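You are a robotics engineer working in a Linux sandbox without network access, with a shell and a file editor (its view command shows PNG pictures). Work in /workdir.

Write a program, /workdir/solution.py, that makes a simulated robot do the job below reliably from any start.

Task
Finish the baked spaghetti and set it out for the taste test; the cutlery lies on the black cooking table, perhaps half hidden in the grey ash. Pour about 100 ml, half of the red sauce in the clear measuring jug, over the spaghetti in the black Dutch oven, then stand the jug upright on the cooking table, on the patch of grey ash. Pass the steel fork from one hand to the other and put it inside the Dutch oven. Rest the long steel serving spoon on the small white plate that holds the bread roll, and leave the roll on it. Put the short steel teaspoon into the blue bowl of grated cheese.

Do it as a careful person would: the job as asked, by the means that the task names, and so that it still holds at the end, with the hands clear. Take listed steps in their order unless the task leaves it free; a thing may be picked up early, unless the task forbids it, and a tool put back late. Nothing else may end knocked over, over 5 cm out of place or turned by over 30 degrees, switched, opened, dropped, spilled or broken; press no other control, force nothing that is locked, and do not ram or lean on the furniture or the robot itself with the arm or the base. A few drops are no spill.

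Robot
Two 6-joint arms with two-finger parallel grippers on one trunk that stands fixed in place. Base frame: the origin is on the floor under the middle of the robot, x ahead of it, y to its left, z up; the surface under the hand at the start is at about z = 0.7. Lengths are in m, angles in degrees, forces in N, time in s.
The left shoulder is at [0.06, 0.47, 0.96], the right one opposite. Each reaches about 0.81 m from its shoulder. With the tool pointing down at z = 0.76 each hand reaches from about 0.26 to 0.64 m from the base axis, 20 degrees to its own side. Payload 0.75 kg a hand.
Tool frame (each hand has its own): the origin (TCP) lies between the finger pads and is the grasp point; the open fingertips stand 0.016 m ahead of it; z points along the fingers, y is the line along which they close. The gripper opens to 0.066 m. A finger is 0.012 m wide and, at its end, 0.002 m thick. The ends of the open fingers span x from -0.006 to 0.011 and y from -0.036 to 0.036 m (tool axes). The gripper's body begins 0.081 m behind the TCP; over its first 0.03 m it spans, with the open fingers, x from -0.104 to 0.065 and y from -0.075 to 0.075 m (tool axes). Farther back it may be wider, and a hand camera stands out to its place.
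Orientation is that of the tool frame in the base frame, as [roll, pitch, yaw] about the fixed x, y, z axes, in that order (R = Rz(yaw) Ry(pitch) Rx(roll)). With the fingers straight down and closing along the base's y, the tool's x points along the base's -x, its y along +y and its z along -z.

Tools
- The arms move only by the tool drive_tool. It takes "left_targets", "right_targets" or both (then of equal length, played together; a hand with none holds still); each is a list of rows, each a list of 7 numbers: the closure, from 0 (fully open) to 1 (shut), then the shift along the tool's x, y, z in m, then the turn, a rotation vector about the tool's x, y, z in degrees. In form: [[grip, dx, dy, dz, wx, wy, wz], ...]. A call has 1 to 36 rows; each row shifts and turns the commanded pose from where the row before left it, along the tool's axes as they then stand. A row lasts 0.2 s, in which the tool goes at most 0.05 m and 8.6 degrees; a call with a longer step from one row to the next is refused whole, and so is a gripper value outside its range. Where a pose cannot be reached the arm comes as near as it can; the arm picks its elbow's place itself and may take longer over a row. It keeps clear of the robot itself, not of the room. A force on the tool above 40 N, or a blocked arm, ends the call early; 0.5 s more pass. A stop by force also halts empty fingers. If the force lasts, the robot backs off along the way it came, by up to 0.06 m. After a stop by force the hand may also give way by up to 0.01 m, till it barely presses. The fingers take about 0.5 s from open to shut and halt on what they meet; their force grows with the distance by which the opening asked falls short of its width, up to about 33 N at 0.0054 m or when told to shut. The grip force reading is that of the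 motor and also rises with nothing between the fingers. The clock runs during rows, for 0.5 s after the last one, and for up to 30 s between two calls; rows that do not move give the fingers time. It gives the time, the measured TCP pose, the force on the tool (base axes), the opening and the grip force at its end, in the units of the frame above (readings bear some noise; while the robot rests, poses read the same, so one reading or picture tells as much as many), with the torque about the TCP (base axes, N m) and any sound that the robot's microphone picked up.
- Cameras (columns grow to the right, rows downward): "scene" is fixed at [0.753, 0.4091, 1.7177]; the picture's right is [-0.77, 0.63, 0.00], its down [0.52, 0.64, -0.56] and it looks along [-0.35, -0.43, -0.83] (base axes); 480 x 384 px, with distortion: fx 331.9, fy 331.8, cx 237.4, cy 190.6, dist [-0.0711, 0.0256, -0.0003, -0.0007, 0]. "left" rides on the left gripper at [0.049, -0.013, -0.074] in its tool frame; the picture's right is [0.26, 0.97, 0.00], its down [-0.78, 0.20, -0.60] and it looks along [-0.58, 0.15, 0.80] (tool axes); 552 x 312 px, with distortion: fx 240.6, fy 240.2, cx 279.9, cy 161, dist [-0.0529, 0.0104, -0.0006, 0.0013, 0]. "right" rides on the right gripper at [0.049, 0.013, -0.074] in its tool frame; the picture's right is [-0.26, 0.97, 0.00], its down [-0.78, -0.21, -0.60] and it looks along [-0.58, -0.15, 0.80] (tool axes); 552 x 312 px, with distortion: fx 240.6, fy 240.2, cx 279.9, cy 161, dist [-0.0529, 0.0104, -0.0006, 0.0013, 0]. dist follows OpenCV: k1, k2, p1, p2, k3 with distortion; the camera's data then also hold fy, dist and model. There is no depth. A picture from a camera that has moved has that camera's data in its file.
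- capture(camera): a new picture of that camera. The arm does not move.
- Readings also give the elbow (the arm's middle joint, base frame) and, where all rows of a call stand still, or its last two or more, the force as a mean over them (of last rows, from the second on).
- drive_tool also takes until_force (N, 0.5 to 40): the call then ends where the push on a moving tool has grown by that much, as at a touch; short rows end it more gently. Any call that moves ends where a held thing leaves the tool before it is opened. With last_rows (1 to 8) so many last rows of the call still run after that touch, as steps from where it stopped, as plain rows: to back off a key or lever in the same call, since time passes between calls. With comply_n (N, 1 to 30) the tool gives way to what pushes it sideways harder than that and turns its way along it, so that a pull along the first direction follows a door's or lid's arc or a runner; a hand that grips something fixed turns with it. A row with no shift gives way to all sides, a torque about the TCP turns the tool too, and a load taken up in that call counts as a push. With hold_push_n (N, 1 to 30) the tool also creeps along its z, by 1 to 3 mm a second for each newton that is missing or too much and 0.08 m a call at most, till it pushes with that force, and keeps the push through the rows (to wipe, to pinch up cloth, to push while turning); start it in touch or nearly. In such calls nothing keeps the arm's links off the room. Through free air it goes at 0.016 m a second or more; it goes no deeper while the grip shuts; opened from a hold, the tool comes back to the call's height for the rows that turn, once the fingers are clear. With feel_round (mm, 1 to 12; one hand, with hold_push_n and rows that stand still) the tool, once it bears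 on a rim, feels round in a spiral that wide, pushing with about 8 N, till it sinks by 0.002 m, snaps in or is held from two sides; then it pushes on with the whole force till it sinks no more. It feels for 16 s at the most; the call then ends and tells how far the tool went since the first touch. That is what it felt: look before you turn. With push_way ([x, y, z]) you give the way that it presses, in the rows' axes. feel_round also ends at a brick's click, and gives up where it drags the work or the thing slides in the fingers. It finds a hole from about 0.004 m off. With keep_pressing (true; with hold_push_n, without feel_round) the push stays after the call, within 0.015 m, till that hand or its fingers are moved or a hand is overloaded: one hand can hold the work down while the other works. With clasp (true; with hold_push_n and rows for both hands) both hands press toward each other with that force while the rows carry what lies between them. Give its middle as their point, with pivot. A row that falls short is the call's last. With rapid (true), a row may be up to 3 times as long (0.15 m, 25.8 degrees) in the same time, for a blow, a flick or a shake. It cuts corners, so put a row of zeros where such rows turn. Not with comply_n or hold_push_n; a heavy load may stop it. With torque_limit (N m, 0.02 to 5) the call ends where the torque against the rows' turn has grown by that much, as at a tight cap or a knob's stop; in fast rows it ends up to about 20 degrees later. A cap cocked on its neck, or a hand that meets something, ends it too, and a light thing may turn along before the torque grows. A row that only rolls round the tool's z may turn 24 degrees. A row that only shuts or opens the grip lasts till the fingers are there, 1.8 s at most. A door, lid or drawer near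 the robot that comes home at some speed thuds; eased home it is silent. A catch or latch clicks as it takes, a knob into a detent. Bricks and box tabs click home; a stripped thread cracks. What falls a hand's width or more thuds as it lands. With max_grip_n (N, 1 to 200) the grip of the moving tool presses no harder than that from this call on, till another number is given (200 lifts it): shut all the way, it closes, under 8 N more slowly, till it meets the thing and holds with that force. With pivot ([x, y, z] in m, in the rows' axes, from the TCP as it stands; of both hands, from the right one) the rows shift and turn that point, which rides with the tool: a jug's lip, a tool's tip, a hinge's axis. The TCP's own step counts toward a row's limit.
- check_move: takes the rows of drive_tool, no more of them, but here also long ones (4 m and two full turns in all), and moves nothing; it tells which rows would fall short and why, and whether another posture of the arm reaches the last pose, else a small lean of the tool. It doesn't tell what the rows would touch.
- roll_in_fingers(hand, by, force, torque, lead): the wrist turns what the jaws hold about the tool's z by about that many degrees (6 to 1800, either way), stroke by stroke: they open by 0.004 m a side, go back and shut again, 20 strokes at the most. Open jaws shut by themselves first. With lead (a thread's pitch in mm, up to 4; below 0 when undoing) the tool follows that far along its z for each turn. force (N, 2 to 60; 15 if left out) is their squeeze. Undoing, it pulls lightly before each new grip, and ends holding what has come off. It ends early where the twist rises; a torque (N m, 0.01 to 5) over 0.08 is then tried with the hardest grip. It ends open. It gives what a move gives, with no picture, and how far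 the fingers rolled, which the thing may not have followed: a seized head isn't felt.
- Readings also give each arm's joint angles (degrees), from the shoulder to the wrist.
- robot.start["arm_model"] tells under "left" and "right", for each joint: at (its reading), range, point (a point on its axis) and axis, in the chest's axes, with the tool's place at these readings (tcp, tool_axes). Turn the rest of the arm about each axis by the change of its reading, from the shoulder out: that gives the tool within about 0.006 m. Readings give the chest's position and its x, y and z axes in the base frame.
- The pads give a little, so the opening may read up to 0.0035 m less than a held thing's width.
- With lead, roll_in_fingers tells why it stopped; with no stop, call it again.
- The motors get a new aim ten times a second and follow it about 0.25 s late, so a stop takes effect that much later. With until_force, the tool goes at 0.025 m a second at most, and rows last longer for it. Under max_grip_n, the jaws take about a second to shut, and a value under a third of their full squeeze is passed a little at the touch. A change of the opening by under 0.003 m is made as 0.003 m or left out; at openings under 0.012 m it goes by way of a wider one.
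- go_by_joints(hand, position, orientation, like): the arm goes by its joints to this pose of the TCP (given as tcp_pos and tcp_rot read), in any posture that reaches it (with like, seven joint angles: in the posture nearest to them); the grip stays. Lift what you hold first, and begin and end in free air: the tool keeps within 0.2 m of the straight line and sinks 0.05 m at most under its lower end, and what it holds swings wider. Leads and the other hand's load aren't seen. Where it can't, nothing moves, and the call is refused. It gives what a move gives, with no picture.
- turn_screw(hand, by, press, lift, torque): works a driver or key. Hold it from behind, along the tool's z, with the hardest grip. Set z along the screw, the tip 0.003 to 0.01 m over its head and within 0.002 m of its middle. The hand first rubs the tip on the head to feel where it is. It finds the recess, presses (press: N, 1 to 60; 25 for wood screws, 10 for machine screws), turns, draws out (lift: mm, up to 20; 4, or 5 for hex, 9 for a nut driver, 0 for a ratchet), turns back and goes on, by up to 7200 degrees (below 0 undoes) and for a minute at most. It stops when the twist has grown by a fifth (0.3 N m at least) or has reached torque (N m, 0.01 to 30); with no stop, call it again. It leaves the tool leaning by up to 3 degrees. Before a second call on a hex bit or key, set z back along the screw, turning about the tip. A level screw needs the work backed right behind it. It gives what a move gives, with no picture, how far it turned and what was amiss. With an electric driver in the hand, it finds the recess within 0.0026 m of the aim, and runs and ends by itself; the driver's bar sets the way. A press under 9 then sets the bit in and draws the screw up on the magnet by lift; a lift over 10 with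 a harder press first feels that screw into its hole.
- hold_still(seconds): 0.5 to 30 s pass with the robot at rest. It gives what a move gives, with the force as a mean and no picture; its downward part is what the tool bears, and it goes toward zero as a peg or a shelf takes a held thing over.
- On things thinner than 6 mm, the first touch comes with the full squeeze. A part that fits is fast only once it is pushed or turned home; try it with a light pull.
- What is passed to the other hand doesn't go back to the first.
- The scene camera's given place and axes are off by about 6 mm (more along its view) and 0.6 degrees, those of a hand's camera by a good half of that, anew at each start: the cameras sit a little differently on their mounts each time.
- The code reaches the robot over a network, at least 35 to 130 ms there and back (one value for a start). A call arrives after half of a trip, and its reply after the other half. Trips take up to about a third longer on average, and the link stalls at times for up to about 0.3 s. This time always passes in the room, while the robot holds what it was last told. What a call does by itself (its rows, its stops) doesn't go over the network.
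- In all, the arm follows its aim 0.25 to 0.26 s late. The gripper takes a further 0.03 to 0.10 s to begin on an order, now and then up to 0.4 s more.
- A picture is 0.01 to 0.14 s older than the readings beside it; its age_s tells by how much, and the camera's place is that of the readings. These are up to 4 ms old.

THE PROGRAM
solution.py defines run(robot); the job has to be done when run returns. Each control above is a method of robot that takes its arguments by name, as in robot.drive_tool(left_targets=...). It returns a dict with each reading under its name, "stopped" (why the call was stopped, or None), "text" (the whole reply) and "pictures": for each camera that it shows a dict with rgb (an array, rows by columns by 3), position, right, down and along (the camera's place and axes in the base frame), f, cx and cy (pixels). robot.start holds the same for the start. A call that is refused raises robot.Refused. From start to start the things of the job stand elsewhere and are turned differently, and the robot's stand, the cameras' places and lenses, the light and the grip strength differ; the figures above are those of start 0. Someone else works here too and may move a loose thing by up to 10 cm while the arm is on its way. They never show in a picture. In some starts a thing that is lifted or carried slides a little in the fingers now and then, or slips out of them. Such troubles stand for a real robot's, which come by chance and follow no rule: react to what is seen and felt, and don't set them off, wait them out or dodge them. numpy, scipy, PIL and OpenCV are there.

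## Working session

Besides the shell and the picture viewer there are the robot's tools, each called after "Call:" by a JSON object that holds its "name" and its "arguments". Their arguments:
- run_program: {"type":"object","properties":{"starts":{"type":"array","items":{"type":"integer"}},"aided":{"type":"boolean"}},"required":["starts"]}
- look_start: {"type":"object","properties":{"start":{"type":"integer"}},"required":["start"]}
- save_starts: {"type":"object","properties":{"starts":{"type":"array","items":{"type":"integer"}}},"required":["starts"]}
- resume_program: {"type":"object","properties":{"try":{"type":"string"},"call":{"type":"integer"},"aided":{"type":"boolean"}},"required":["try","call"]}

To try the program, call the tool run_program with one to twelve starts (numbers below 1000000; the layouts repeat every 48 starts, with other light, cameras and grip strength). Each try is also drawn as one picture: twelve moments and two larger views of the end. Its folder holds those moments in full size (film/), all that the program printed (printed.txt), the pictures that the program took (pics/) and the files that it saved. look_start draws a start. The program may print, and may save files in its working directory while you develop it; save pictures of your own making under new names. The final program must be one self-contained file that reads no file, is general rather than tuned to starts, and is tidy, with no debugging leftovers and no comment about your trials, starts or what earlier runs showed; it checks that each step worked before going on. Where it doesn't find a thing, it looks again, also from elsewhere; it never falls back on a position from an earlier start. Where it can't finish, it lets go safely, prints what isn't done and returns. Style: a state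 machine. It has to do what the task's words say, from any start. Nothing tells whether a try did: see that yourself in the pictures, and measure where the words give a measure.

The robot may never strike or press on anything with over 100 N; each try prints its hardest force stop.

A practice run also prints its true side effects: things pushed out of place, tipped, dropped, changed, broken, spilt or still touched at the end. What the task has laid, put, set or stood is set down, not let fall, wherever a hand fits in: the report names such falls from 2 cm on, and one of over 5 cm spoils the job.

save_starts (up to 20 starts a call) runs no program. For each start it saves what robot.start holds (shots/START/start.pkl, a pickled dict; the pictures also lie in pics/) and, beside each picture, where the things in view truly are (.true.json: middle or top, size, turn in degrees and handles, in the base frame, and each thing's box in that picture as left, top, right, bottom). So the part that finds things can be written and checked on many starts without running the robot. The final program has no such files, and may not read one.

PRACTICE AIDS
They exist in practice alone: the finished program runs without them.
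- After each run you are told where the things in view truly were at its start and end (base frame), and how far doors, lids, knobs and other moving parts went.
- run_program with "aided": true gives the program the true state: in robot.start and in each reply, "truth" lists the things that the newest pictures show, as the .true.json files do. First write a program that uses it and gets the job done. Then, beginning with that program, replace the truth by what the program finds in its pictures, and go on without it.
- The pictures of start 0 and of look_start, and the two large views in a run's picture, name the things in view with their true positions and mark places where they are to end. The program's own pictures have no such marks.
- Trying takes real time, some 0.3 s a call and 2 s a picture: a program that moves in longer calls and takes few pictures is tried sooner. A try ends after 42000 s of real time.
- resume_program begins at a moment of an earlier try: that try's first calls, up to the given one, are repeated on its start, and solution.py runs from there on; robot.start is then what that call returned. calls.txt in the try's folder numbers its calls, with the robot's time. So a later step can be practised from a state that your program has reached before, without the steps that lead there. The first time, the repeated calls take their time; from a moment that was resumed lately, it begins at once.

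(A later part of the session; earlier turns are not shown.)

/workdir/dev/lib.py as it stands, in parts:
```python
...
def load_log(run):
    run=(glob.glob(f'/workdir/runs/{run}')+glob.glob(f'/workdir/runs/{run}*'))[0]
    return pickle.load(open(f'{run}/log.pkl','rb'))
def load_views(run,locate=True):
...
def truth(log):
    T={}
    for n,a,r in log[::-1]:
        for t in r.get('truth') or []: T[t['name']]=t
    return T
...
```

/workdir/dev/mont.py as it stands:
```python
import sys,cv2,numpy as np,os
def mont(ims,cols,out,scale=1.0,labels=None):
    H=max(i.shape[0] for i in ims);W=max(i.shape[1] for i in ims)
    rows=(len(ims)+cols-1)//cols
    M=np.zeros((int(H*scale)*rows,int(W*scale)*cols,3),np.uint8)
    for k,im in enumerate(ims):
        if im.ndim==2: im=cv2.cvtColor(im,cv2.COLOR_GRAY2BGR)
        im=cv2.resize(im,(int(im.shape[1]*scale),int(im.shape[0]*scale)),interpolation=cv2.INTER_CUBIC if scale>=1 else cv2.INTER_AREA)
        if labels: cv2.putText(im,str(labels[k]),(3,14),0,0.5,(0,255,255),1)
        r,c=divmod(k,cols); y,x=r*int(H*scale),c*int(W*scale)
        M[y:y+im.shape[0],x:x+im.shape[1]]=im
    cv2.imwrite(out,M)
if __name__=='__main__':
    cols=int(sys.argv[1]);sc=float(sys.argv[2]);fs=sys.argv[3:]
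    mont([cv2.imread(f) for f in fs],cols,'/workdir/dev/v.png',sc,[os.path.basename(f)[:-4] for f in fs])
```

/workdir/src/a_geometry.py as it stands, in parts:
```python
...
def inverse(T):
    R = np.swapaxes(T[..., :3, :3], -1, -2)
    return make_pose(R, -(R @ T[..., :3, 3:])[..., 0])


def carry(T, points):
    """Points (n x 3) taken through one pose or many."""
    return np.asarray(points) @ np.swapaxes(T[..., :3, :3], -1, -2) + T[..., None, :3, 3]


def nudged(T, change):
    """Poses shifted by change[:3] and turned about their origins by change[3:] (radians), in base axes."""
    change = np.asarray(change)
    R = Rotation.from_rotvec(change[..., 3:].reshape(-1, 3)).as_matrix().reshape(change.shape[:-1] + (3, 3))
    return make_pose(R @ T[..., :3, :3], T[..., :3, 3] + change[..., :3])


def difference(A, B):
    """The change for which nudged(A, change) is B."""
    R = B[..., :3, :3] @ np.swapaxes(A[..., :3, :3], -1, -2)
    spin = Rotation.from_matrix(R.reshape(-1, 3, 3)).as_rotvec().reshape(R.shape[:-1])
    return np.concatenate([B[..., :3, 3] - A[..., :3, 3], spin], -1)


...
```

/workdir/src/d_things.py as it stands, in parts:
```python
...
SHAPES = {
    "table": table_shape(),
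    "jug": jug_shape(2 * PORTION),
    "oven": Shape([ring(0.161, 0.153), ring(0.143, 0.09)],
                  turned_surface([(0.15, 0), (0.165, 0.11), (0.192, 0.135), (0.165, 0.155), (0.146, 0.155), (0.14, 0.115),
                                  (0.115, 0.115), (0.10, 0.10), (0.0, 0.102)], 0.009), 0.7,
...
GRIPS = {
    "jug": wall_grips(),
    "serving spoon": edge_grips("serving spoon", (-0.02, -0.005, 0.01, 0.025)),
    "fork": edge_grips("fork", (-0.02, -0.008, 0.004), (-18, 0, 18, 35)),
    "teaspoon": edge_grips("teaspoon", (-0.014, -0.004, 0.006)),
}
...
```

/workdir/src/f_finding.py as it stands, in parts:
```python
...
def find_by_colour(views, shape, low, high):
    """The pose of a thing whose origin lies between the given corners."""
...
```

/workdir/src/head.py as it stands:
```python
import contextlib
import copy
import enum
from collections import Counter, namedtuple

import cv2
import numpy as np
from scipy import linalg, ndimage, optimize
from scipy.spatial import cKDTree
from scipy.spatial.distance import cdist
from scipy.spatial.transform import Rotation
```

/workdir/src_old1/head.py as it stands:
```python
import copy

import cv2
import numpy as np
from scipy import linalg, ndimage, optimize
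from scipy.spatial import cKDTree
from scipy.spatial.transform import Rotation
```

View /workdir/runs/012_start23/film.png

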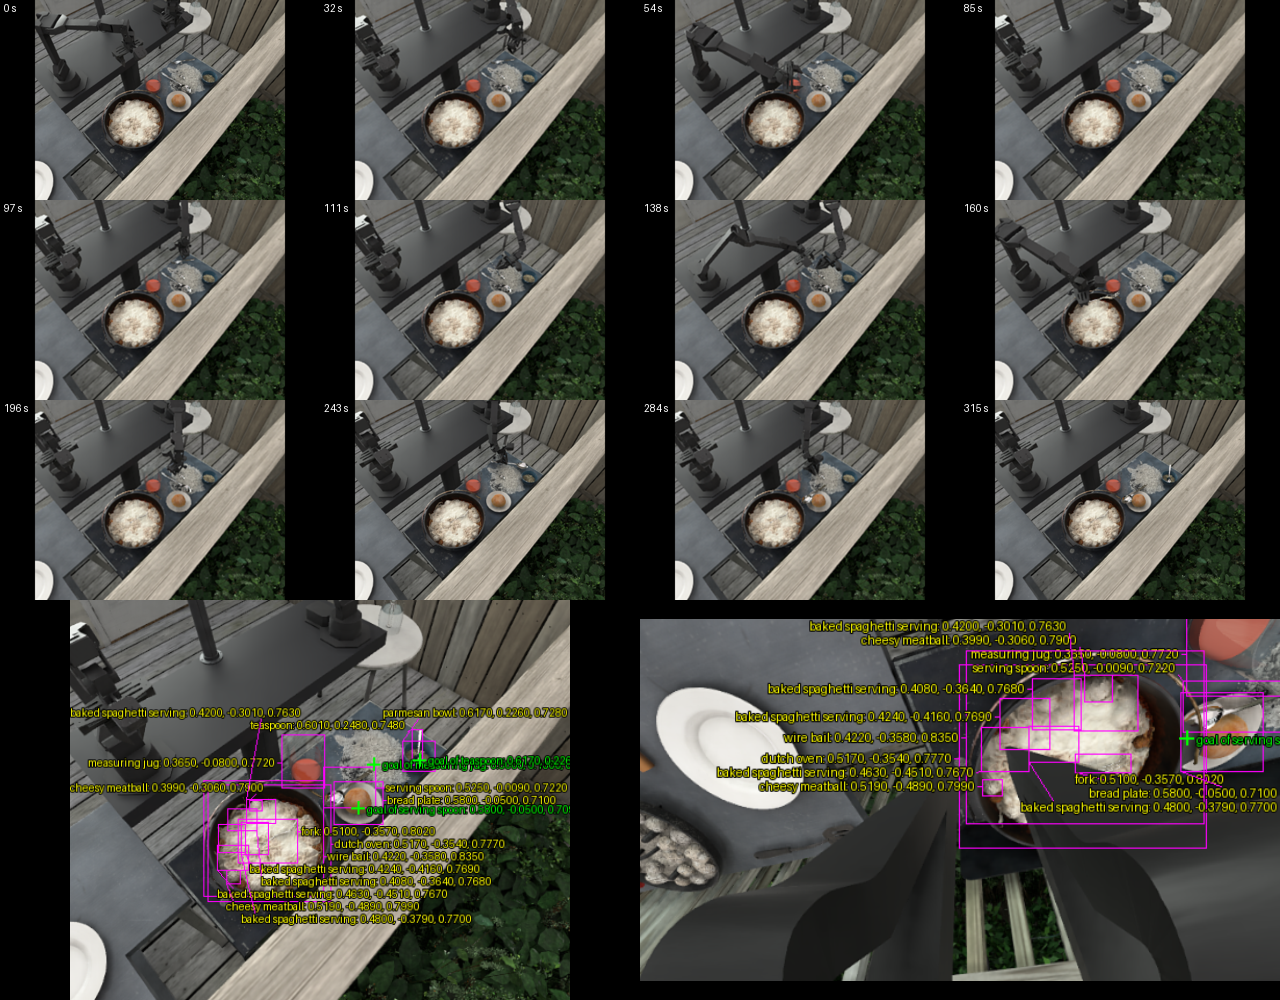

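```bash
cd /workdir && ls runs/012_start23 runs/012_start23/film; ls runs/012_start23/pics | grep png | tr '\n' ' '; cat runs/012_start23/calls.txt | cut -c1-70 | awk 'NR%6==0'
```

```text
runs/012_start23:
calls.txt
film
film.png
log.pkl
pics
printed.txt
solution.py

runs/012_start23/film:
00_0s.png
01_32s.png
02_54s.png
03_85s.png
04_97s.png
05_111s.png
06_138s.png
07_160s.png
08_196s.png
09_243s.png
10_284s.png
11_315s.png
000_left.png 000_right.png 000_scene.png 006_left.png 008_left.png 011_left.png 014_left.png 016_left.png 019_left.png 023_right.png 026_right.png 029_right.png 032_right.png 035_right.png 038_right.png 041_scene.png 042_scene.png 047_left.png 049_left.png 053_left.png 058_scene.png 061_left.png 074_right.png 079_right.png 082_right.png 093_scene.png 098_right.png 105_right.png 107_right.png 108_scene.png 117_left.png 124_left.png 129_left.png 136_left.png 148_left.png 151_left.png 154_left.png 158_scene.png 161_left.png 168_left.png 170_left.png 171_scene.png 176_left.png 178_left.png 181_left.png 185_scene.png 187_left.png 197_left.png 199_left.png 200_scene.png 6 11.4 s drive_tool
12 28.8 s drive_tool
18 42.9 s capture
24 59.1 s capture
30 84.6 s capture
36 95.3 s drive_tool
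42 101.1 s hold_still
48 113.3 s drive_tool
54 125.2 s drive_tool
60 132.5 s drive_tool
66 139.1 s drive_tool
72 147.3 s drive_tool
78 164.0 s drive_tool
84 173.9 s drive_tool
90 187.0 s drive_tool
96 193.4 s drive_tool
102 200.7 s drive_tool
108 206.8 s hold_still
114 217.4 s drive_tool
120 232.5 s drive_tool
126 238.8 s drive_tool
132 251.3 s drive_tool
138 259.5 s hold_still
144 269.2 s drive_tool
150 281.8 s capture
156 288.2 s capture
162 301.2 s drive_tool
168 310.7 s drive_tool
```

```bash
cd /workdir
cd runs/012_start23/pics && python3 ../../../dev/mont.py 3 1 053_left.png 061_left.png 074_right.png 082_right.png 098_right.png 107_right.png 161_left.png 168_left.png 170_left.png 181_left.png 187_left.png 199_left.png
```

```text
(no output)
```

View /workdir/dev/v.png

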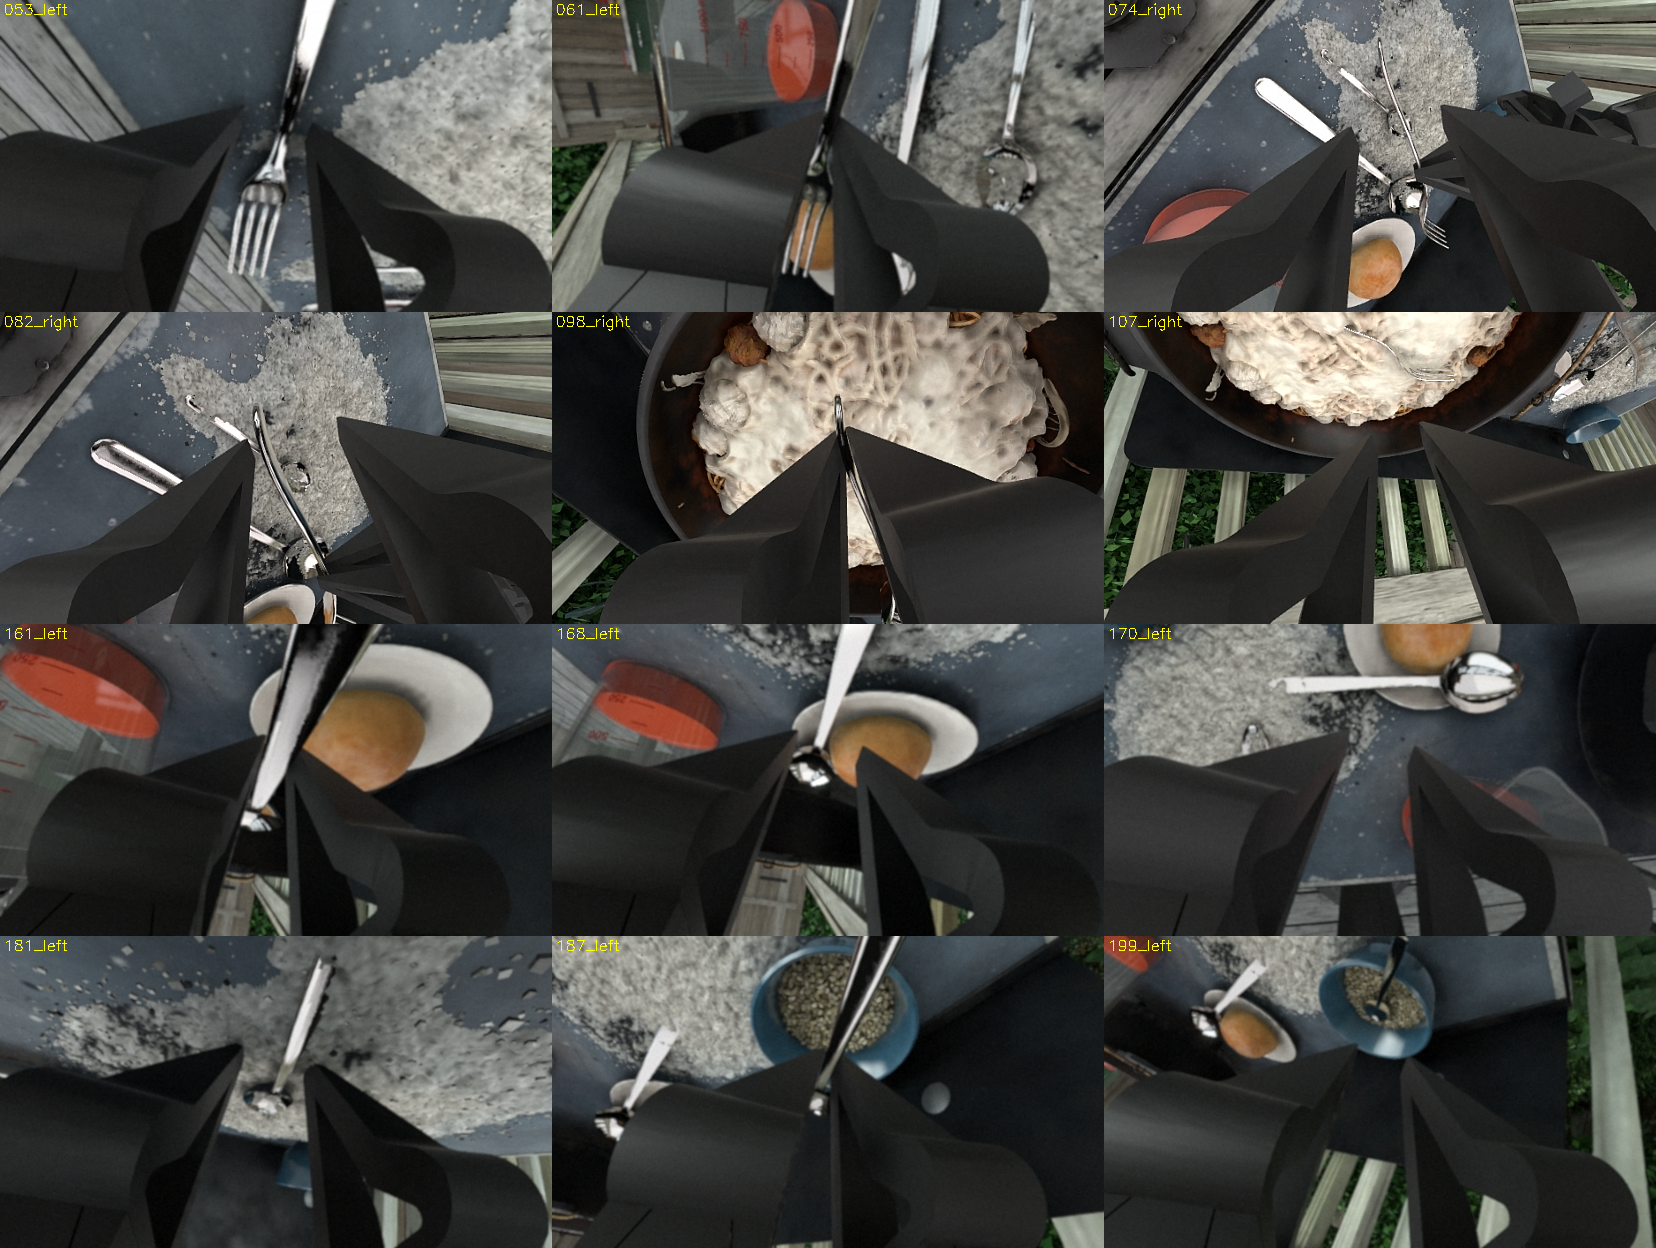

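```bash
cd /workdir/runs/012_start0/pics && ls | grep png | tail -12 | tr '\n' ' '; python3 ../../../dev/mont.py 3 1 $(ls *.png | grep -v scene | tail -6); cd /workdir; python3 - <<'E'
import sys;sys.path.insert(0,'dev')
from lib import *
log=load_log('012_start0')
for k,(n,a,r) in enumerate(log[-14:]):
    if 'left_tcp_pos' in r: print(n,np.array(r['right_tcp_pos'])*1e3,r['right_gripper_width'],r['left_gripper_width'],r['right_force'],r['stopped'])
print(log[-1][2]['text'][:900])
E
```

```text
033_right.png 036_right.png 039_scene.png 040_scene.png 045_left.png 051_left.png 053_left.png 058_scene.png 062_left.png 073_right.png 078_right.png 080_right.png drive_tool [412.9  11.  871.9] 0.034 0.0061 [-9.4, -7.9, -3.0] None
drive_tool [413.8  10.  870.9] 0.034 0.0061 [7.2, 7.1, -0.1] None
drive_tool [413.9   8.  869.3] 0.034 0.0061 [8.1, 10.4, -0.9] None
drive_tool [414.2   8.3 870.2] 0.034 0.0061 [-4.7, -4.6, -4.6] None
drive_tool [415.6  10.  872.4] 0.034 0.0061 [0.4, 0.0, -4.2] None
drive_tool [424.2  28.8 837.8] 0.034 0.0061 [-12.0, -15.1, 3.5] None
drive_tool [424.4  30.6 839.7] 0.034 0.0061 [-12.0, -14.6, 1.0] None
drive_tool [433.2  48.1 812.1] 0.034 0.0061 [-12.1, -17.5, 4.0] None
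drive_tool [434.4  51.6 815.4] 0.0 0.0061 [-6.3, -6.9, 4.2] None
hold_still [434.4  51.7 815.4] 0.0 0.0061 [-5.9, -6.3, 4.4] None
drive_tool [434.   52.1 815.4] 0.034 0.0061 [-4.5, -4.9, 4.3] None
clock: 136.3
left_tcp_pos: [0.3663, 0.0973, 0.8137]
left_tcp_rot: [125.4, -12.2, -9.9]
left_force: [3.3, -2.2, -6.4]
left_mean force: [2.73, -2.91, -7.03]
left_ft_torque: [0.11, -0.05, 0.01]
left_gripper_width: 0.0061
left_grip_force: 33.2
left_joint angles: [33.9, 32.8, 0.0, 114.8, 95.8, 44.3, 115.4]
left_elbow: [0.236, 0.3519, 1.18]
right_tcp_pos: [0.434, 0.0521, 0.8154]
right_tcp_rot: [143.1, 1.5, 157.0]
right_force: [-4.5, -4.9, 4.3]
right_mean force: [-4.33, -4.51, 3.95]
right_ft_torque: [-0.02, -0.14, -0.01]
right_gripper_width: 0.034
right_grip_force: 0.0
right_joint angles: [51.9, 47.5, 0.0, 71.1, 17.9, 26.3, 60.7]
right_elbow: [0.2212, -0.2638, 1.1189]
right joints allow a turn about the tool's z of: [110.0, -230.0]
chest position: [-0.0002, -0.0001, 0.96]
chest axes: [[1.0, 0.0, 0.0], [0.0, 1.0, 0.0], [0.0, 0.0, 1.0]]
```

View /workdir/dev/v.png

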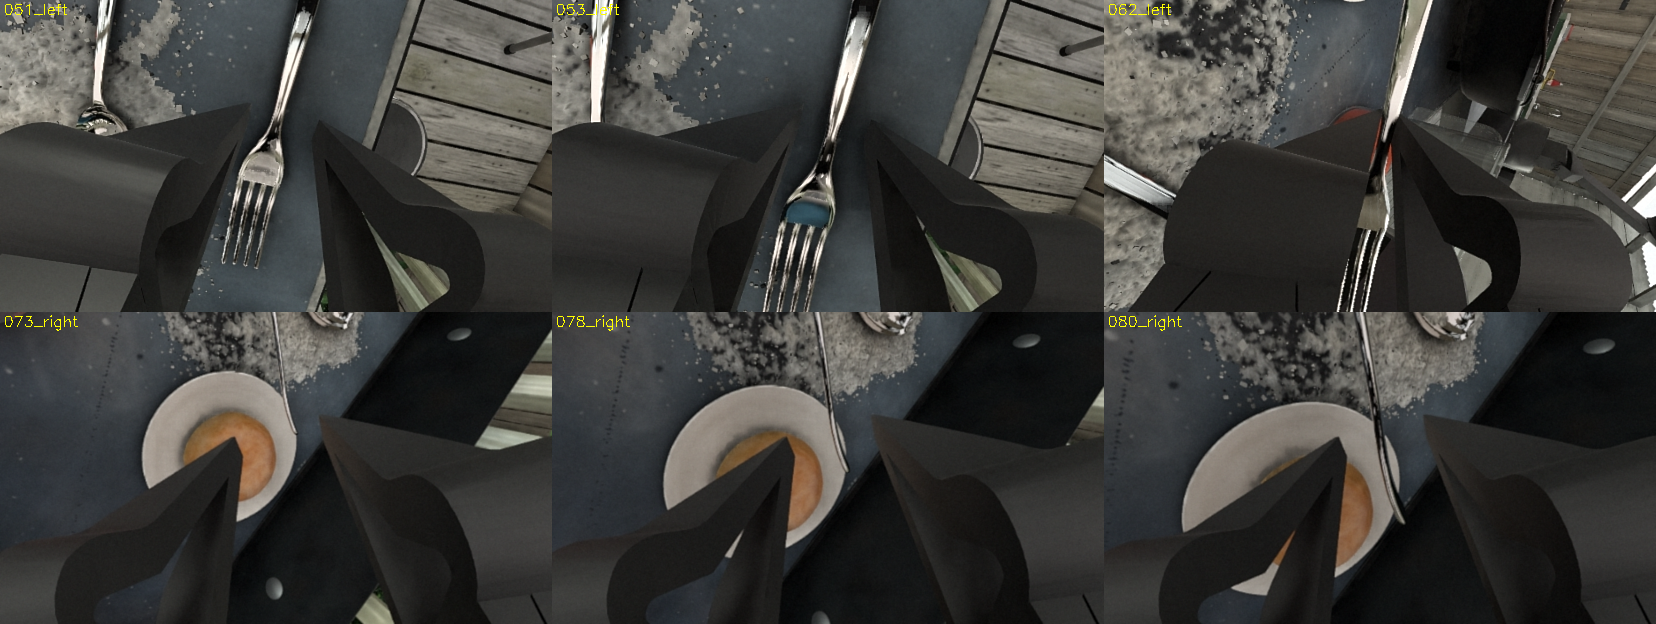

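```bash
cd /workdir && cat > dev/t33.py <<'E'
from lib import *
ims=[]
for run,ks in (('012_start0',(62,73,78,80)),('012_start23',(61,74,79,82))):
    log,arms,V,M=load_views(run);V={v.k:v for v in V if v.name!='scene'};ks=[k if k in V else k-1 for k in ks]
    T=truth(log);pl=find_by_colour(list(V.values())[:9],SHAPES['plate'],(.3,-.2),(.68,.2));off=(pl[:3,3]-T['bread plate']['centre'])*[1,1,0]
    print(run,'off',off*1e3)
    G=GRIPS['fork'].poses;F0=V[ks[0]].true_tool
    for k in ks:
        v=V[k];t=[t for t in v.truth if t['name']=='fork'];
        if not t: print(k,'no truth');continue
        t=t[0];c=np.array(t['centre'])+off
        print(k,v.name,v.located,'fork centre in tool',carry(inverse(v.true_tool),[c])[0]*1e3,'model err',difference(v.true_tool,nudged(v.tool,v.basis@arms[v.name].error_weights))[:3]*1e3,t.get('tilt'),t['yaw'],t['size'])
E
python3 dev/t33.py
```

```text
012_start0 off [-3.3  0.1 -0. ]
61 right True fork centre in tool [68.9 11.7 32. ] model err [0.1 0.2 0.1] 55 154.0 [0.195, 0.025, 0.022]Traceback (most recent call last):
  File "/workdir/dev/t33.py", line 9, in <module>
    v=V[k];t=[t for t in v.truth if t['name']=='fork'];
      ~^^^
KeyError: 72
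```

```bash
cd /workdir && ls && wc -l src/*.py dev/*.py | tail -70
```

```text
__pycache__
dev
pics
runs
shots
solution.py
src
src_old1
start0
   108 src/a_geometry.py
   294 src/b_views.py
   260 src/c_arm.py
   221 src/d_things.py
   134 src/e_room.py
   233 src/ee_plans.py
   157 src/f_finding.py
   135 src/g_watch.py
    94 src/h_sauce.py
    13 src/head.py
    97 src/i_handling.py
     7 dev/cache.py
    35 dev/cam.py
    28 dev/exp1.py
    35 dev/exp2.py
    38 dev/exp3.py
    33 dev/exp4.py
    39 dev/exp5.py
    37 dev/exp6.py
    84 dev/exp_core.py
    19 dev/layouts.py
    50 dev/lib.py
    15 dev/mont.py
    26 dev/quick.py
    11 dev/rec.py
    15 dev/t1.py
    25 dev/t10.py
    22 dev/t11.py
    10 dev/t12.py
    21 dev/t13.py
    15 dev/t14.py
    19 dev/t16.py
    19 dev/t17.py
    71 dev/t2.py
    10 dev/t20.py
    12 dev/t21.py
    20 dev/t22.py
    15 dev/t23.py
    16 dev/t24.py
    23 dev/t25.py
    14 dev/t26.py
     9 dev/t27.py
     9 dev/t28.py
     8 dev/t29.py
    13 dev/t3.py
    56 dev/t30.py
     8 dev/t31.py
    19 dev/t32.py
    12 dev/t33.py
    16 dev/t4.py
    34 dev/t5.py
    16 dev/t6.py
     8 dev/t7.py
    39 dev/t8.py
    16 dev/t9.py
  2793 total
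```

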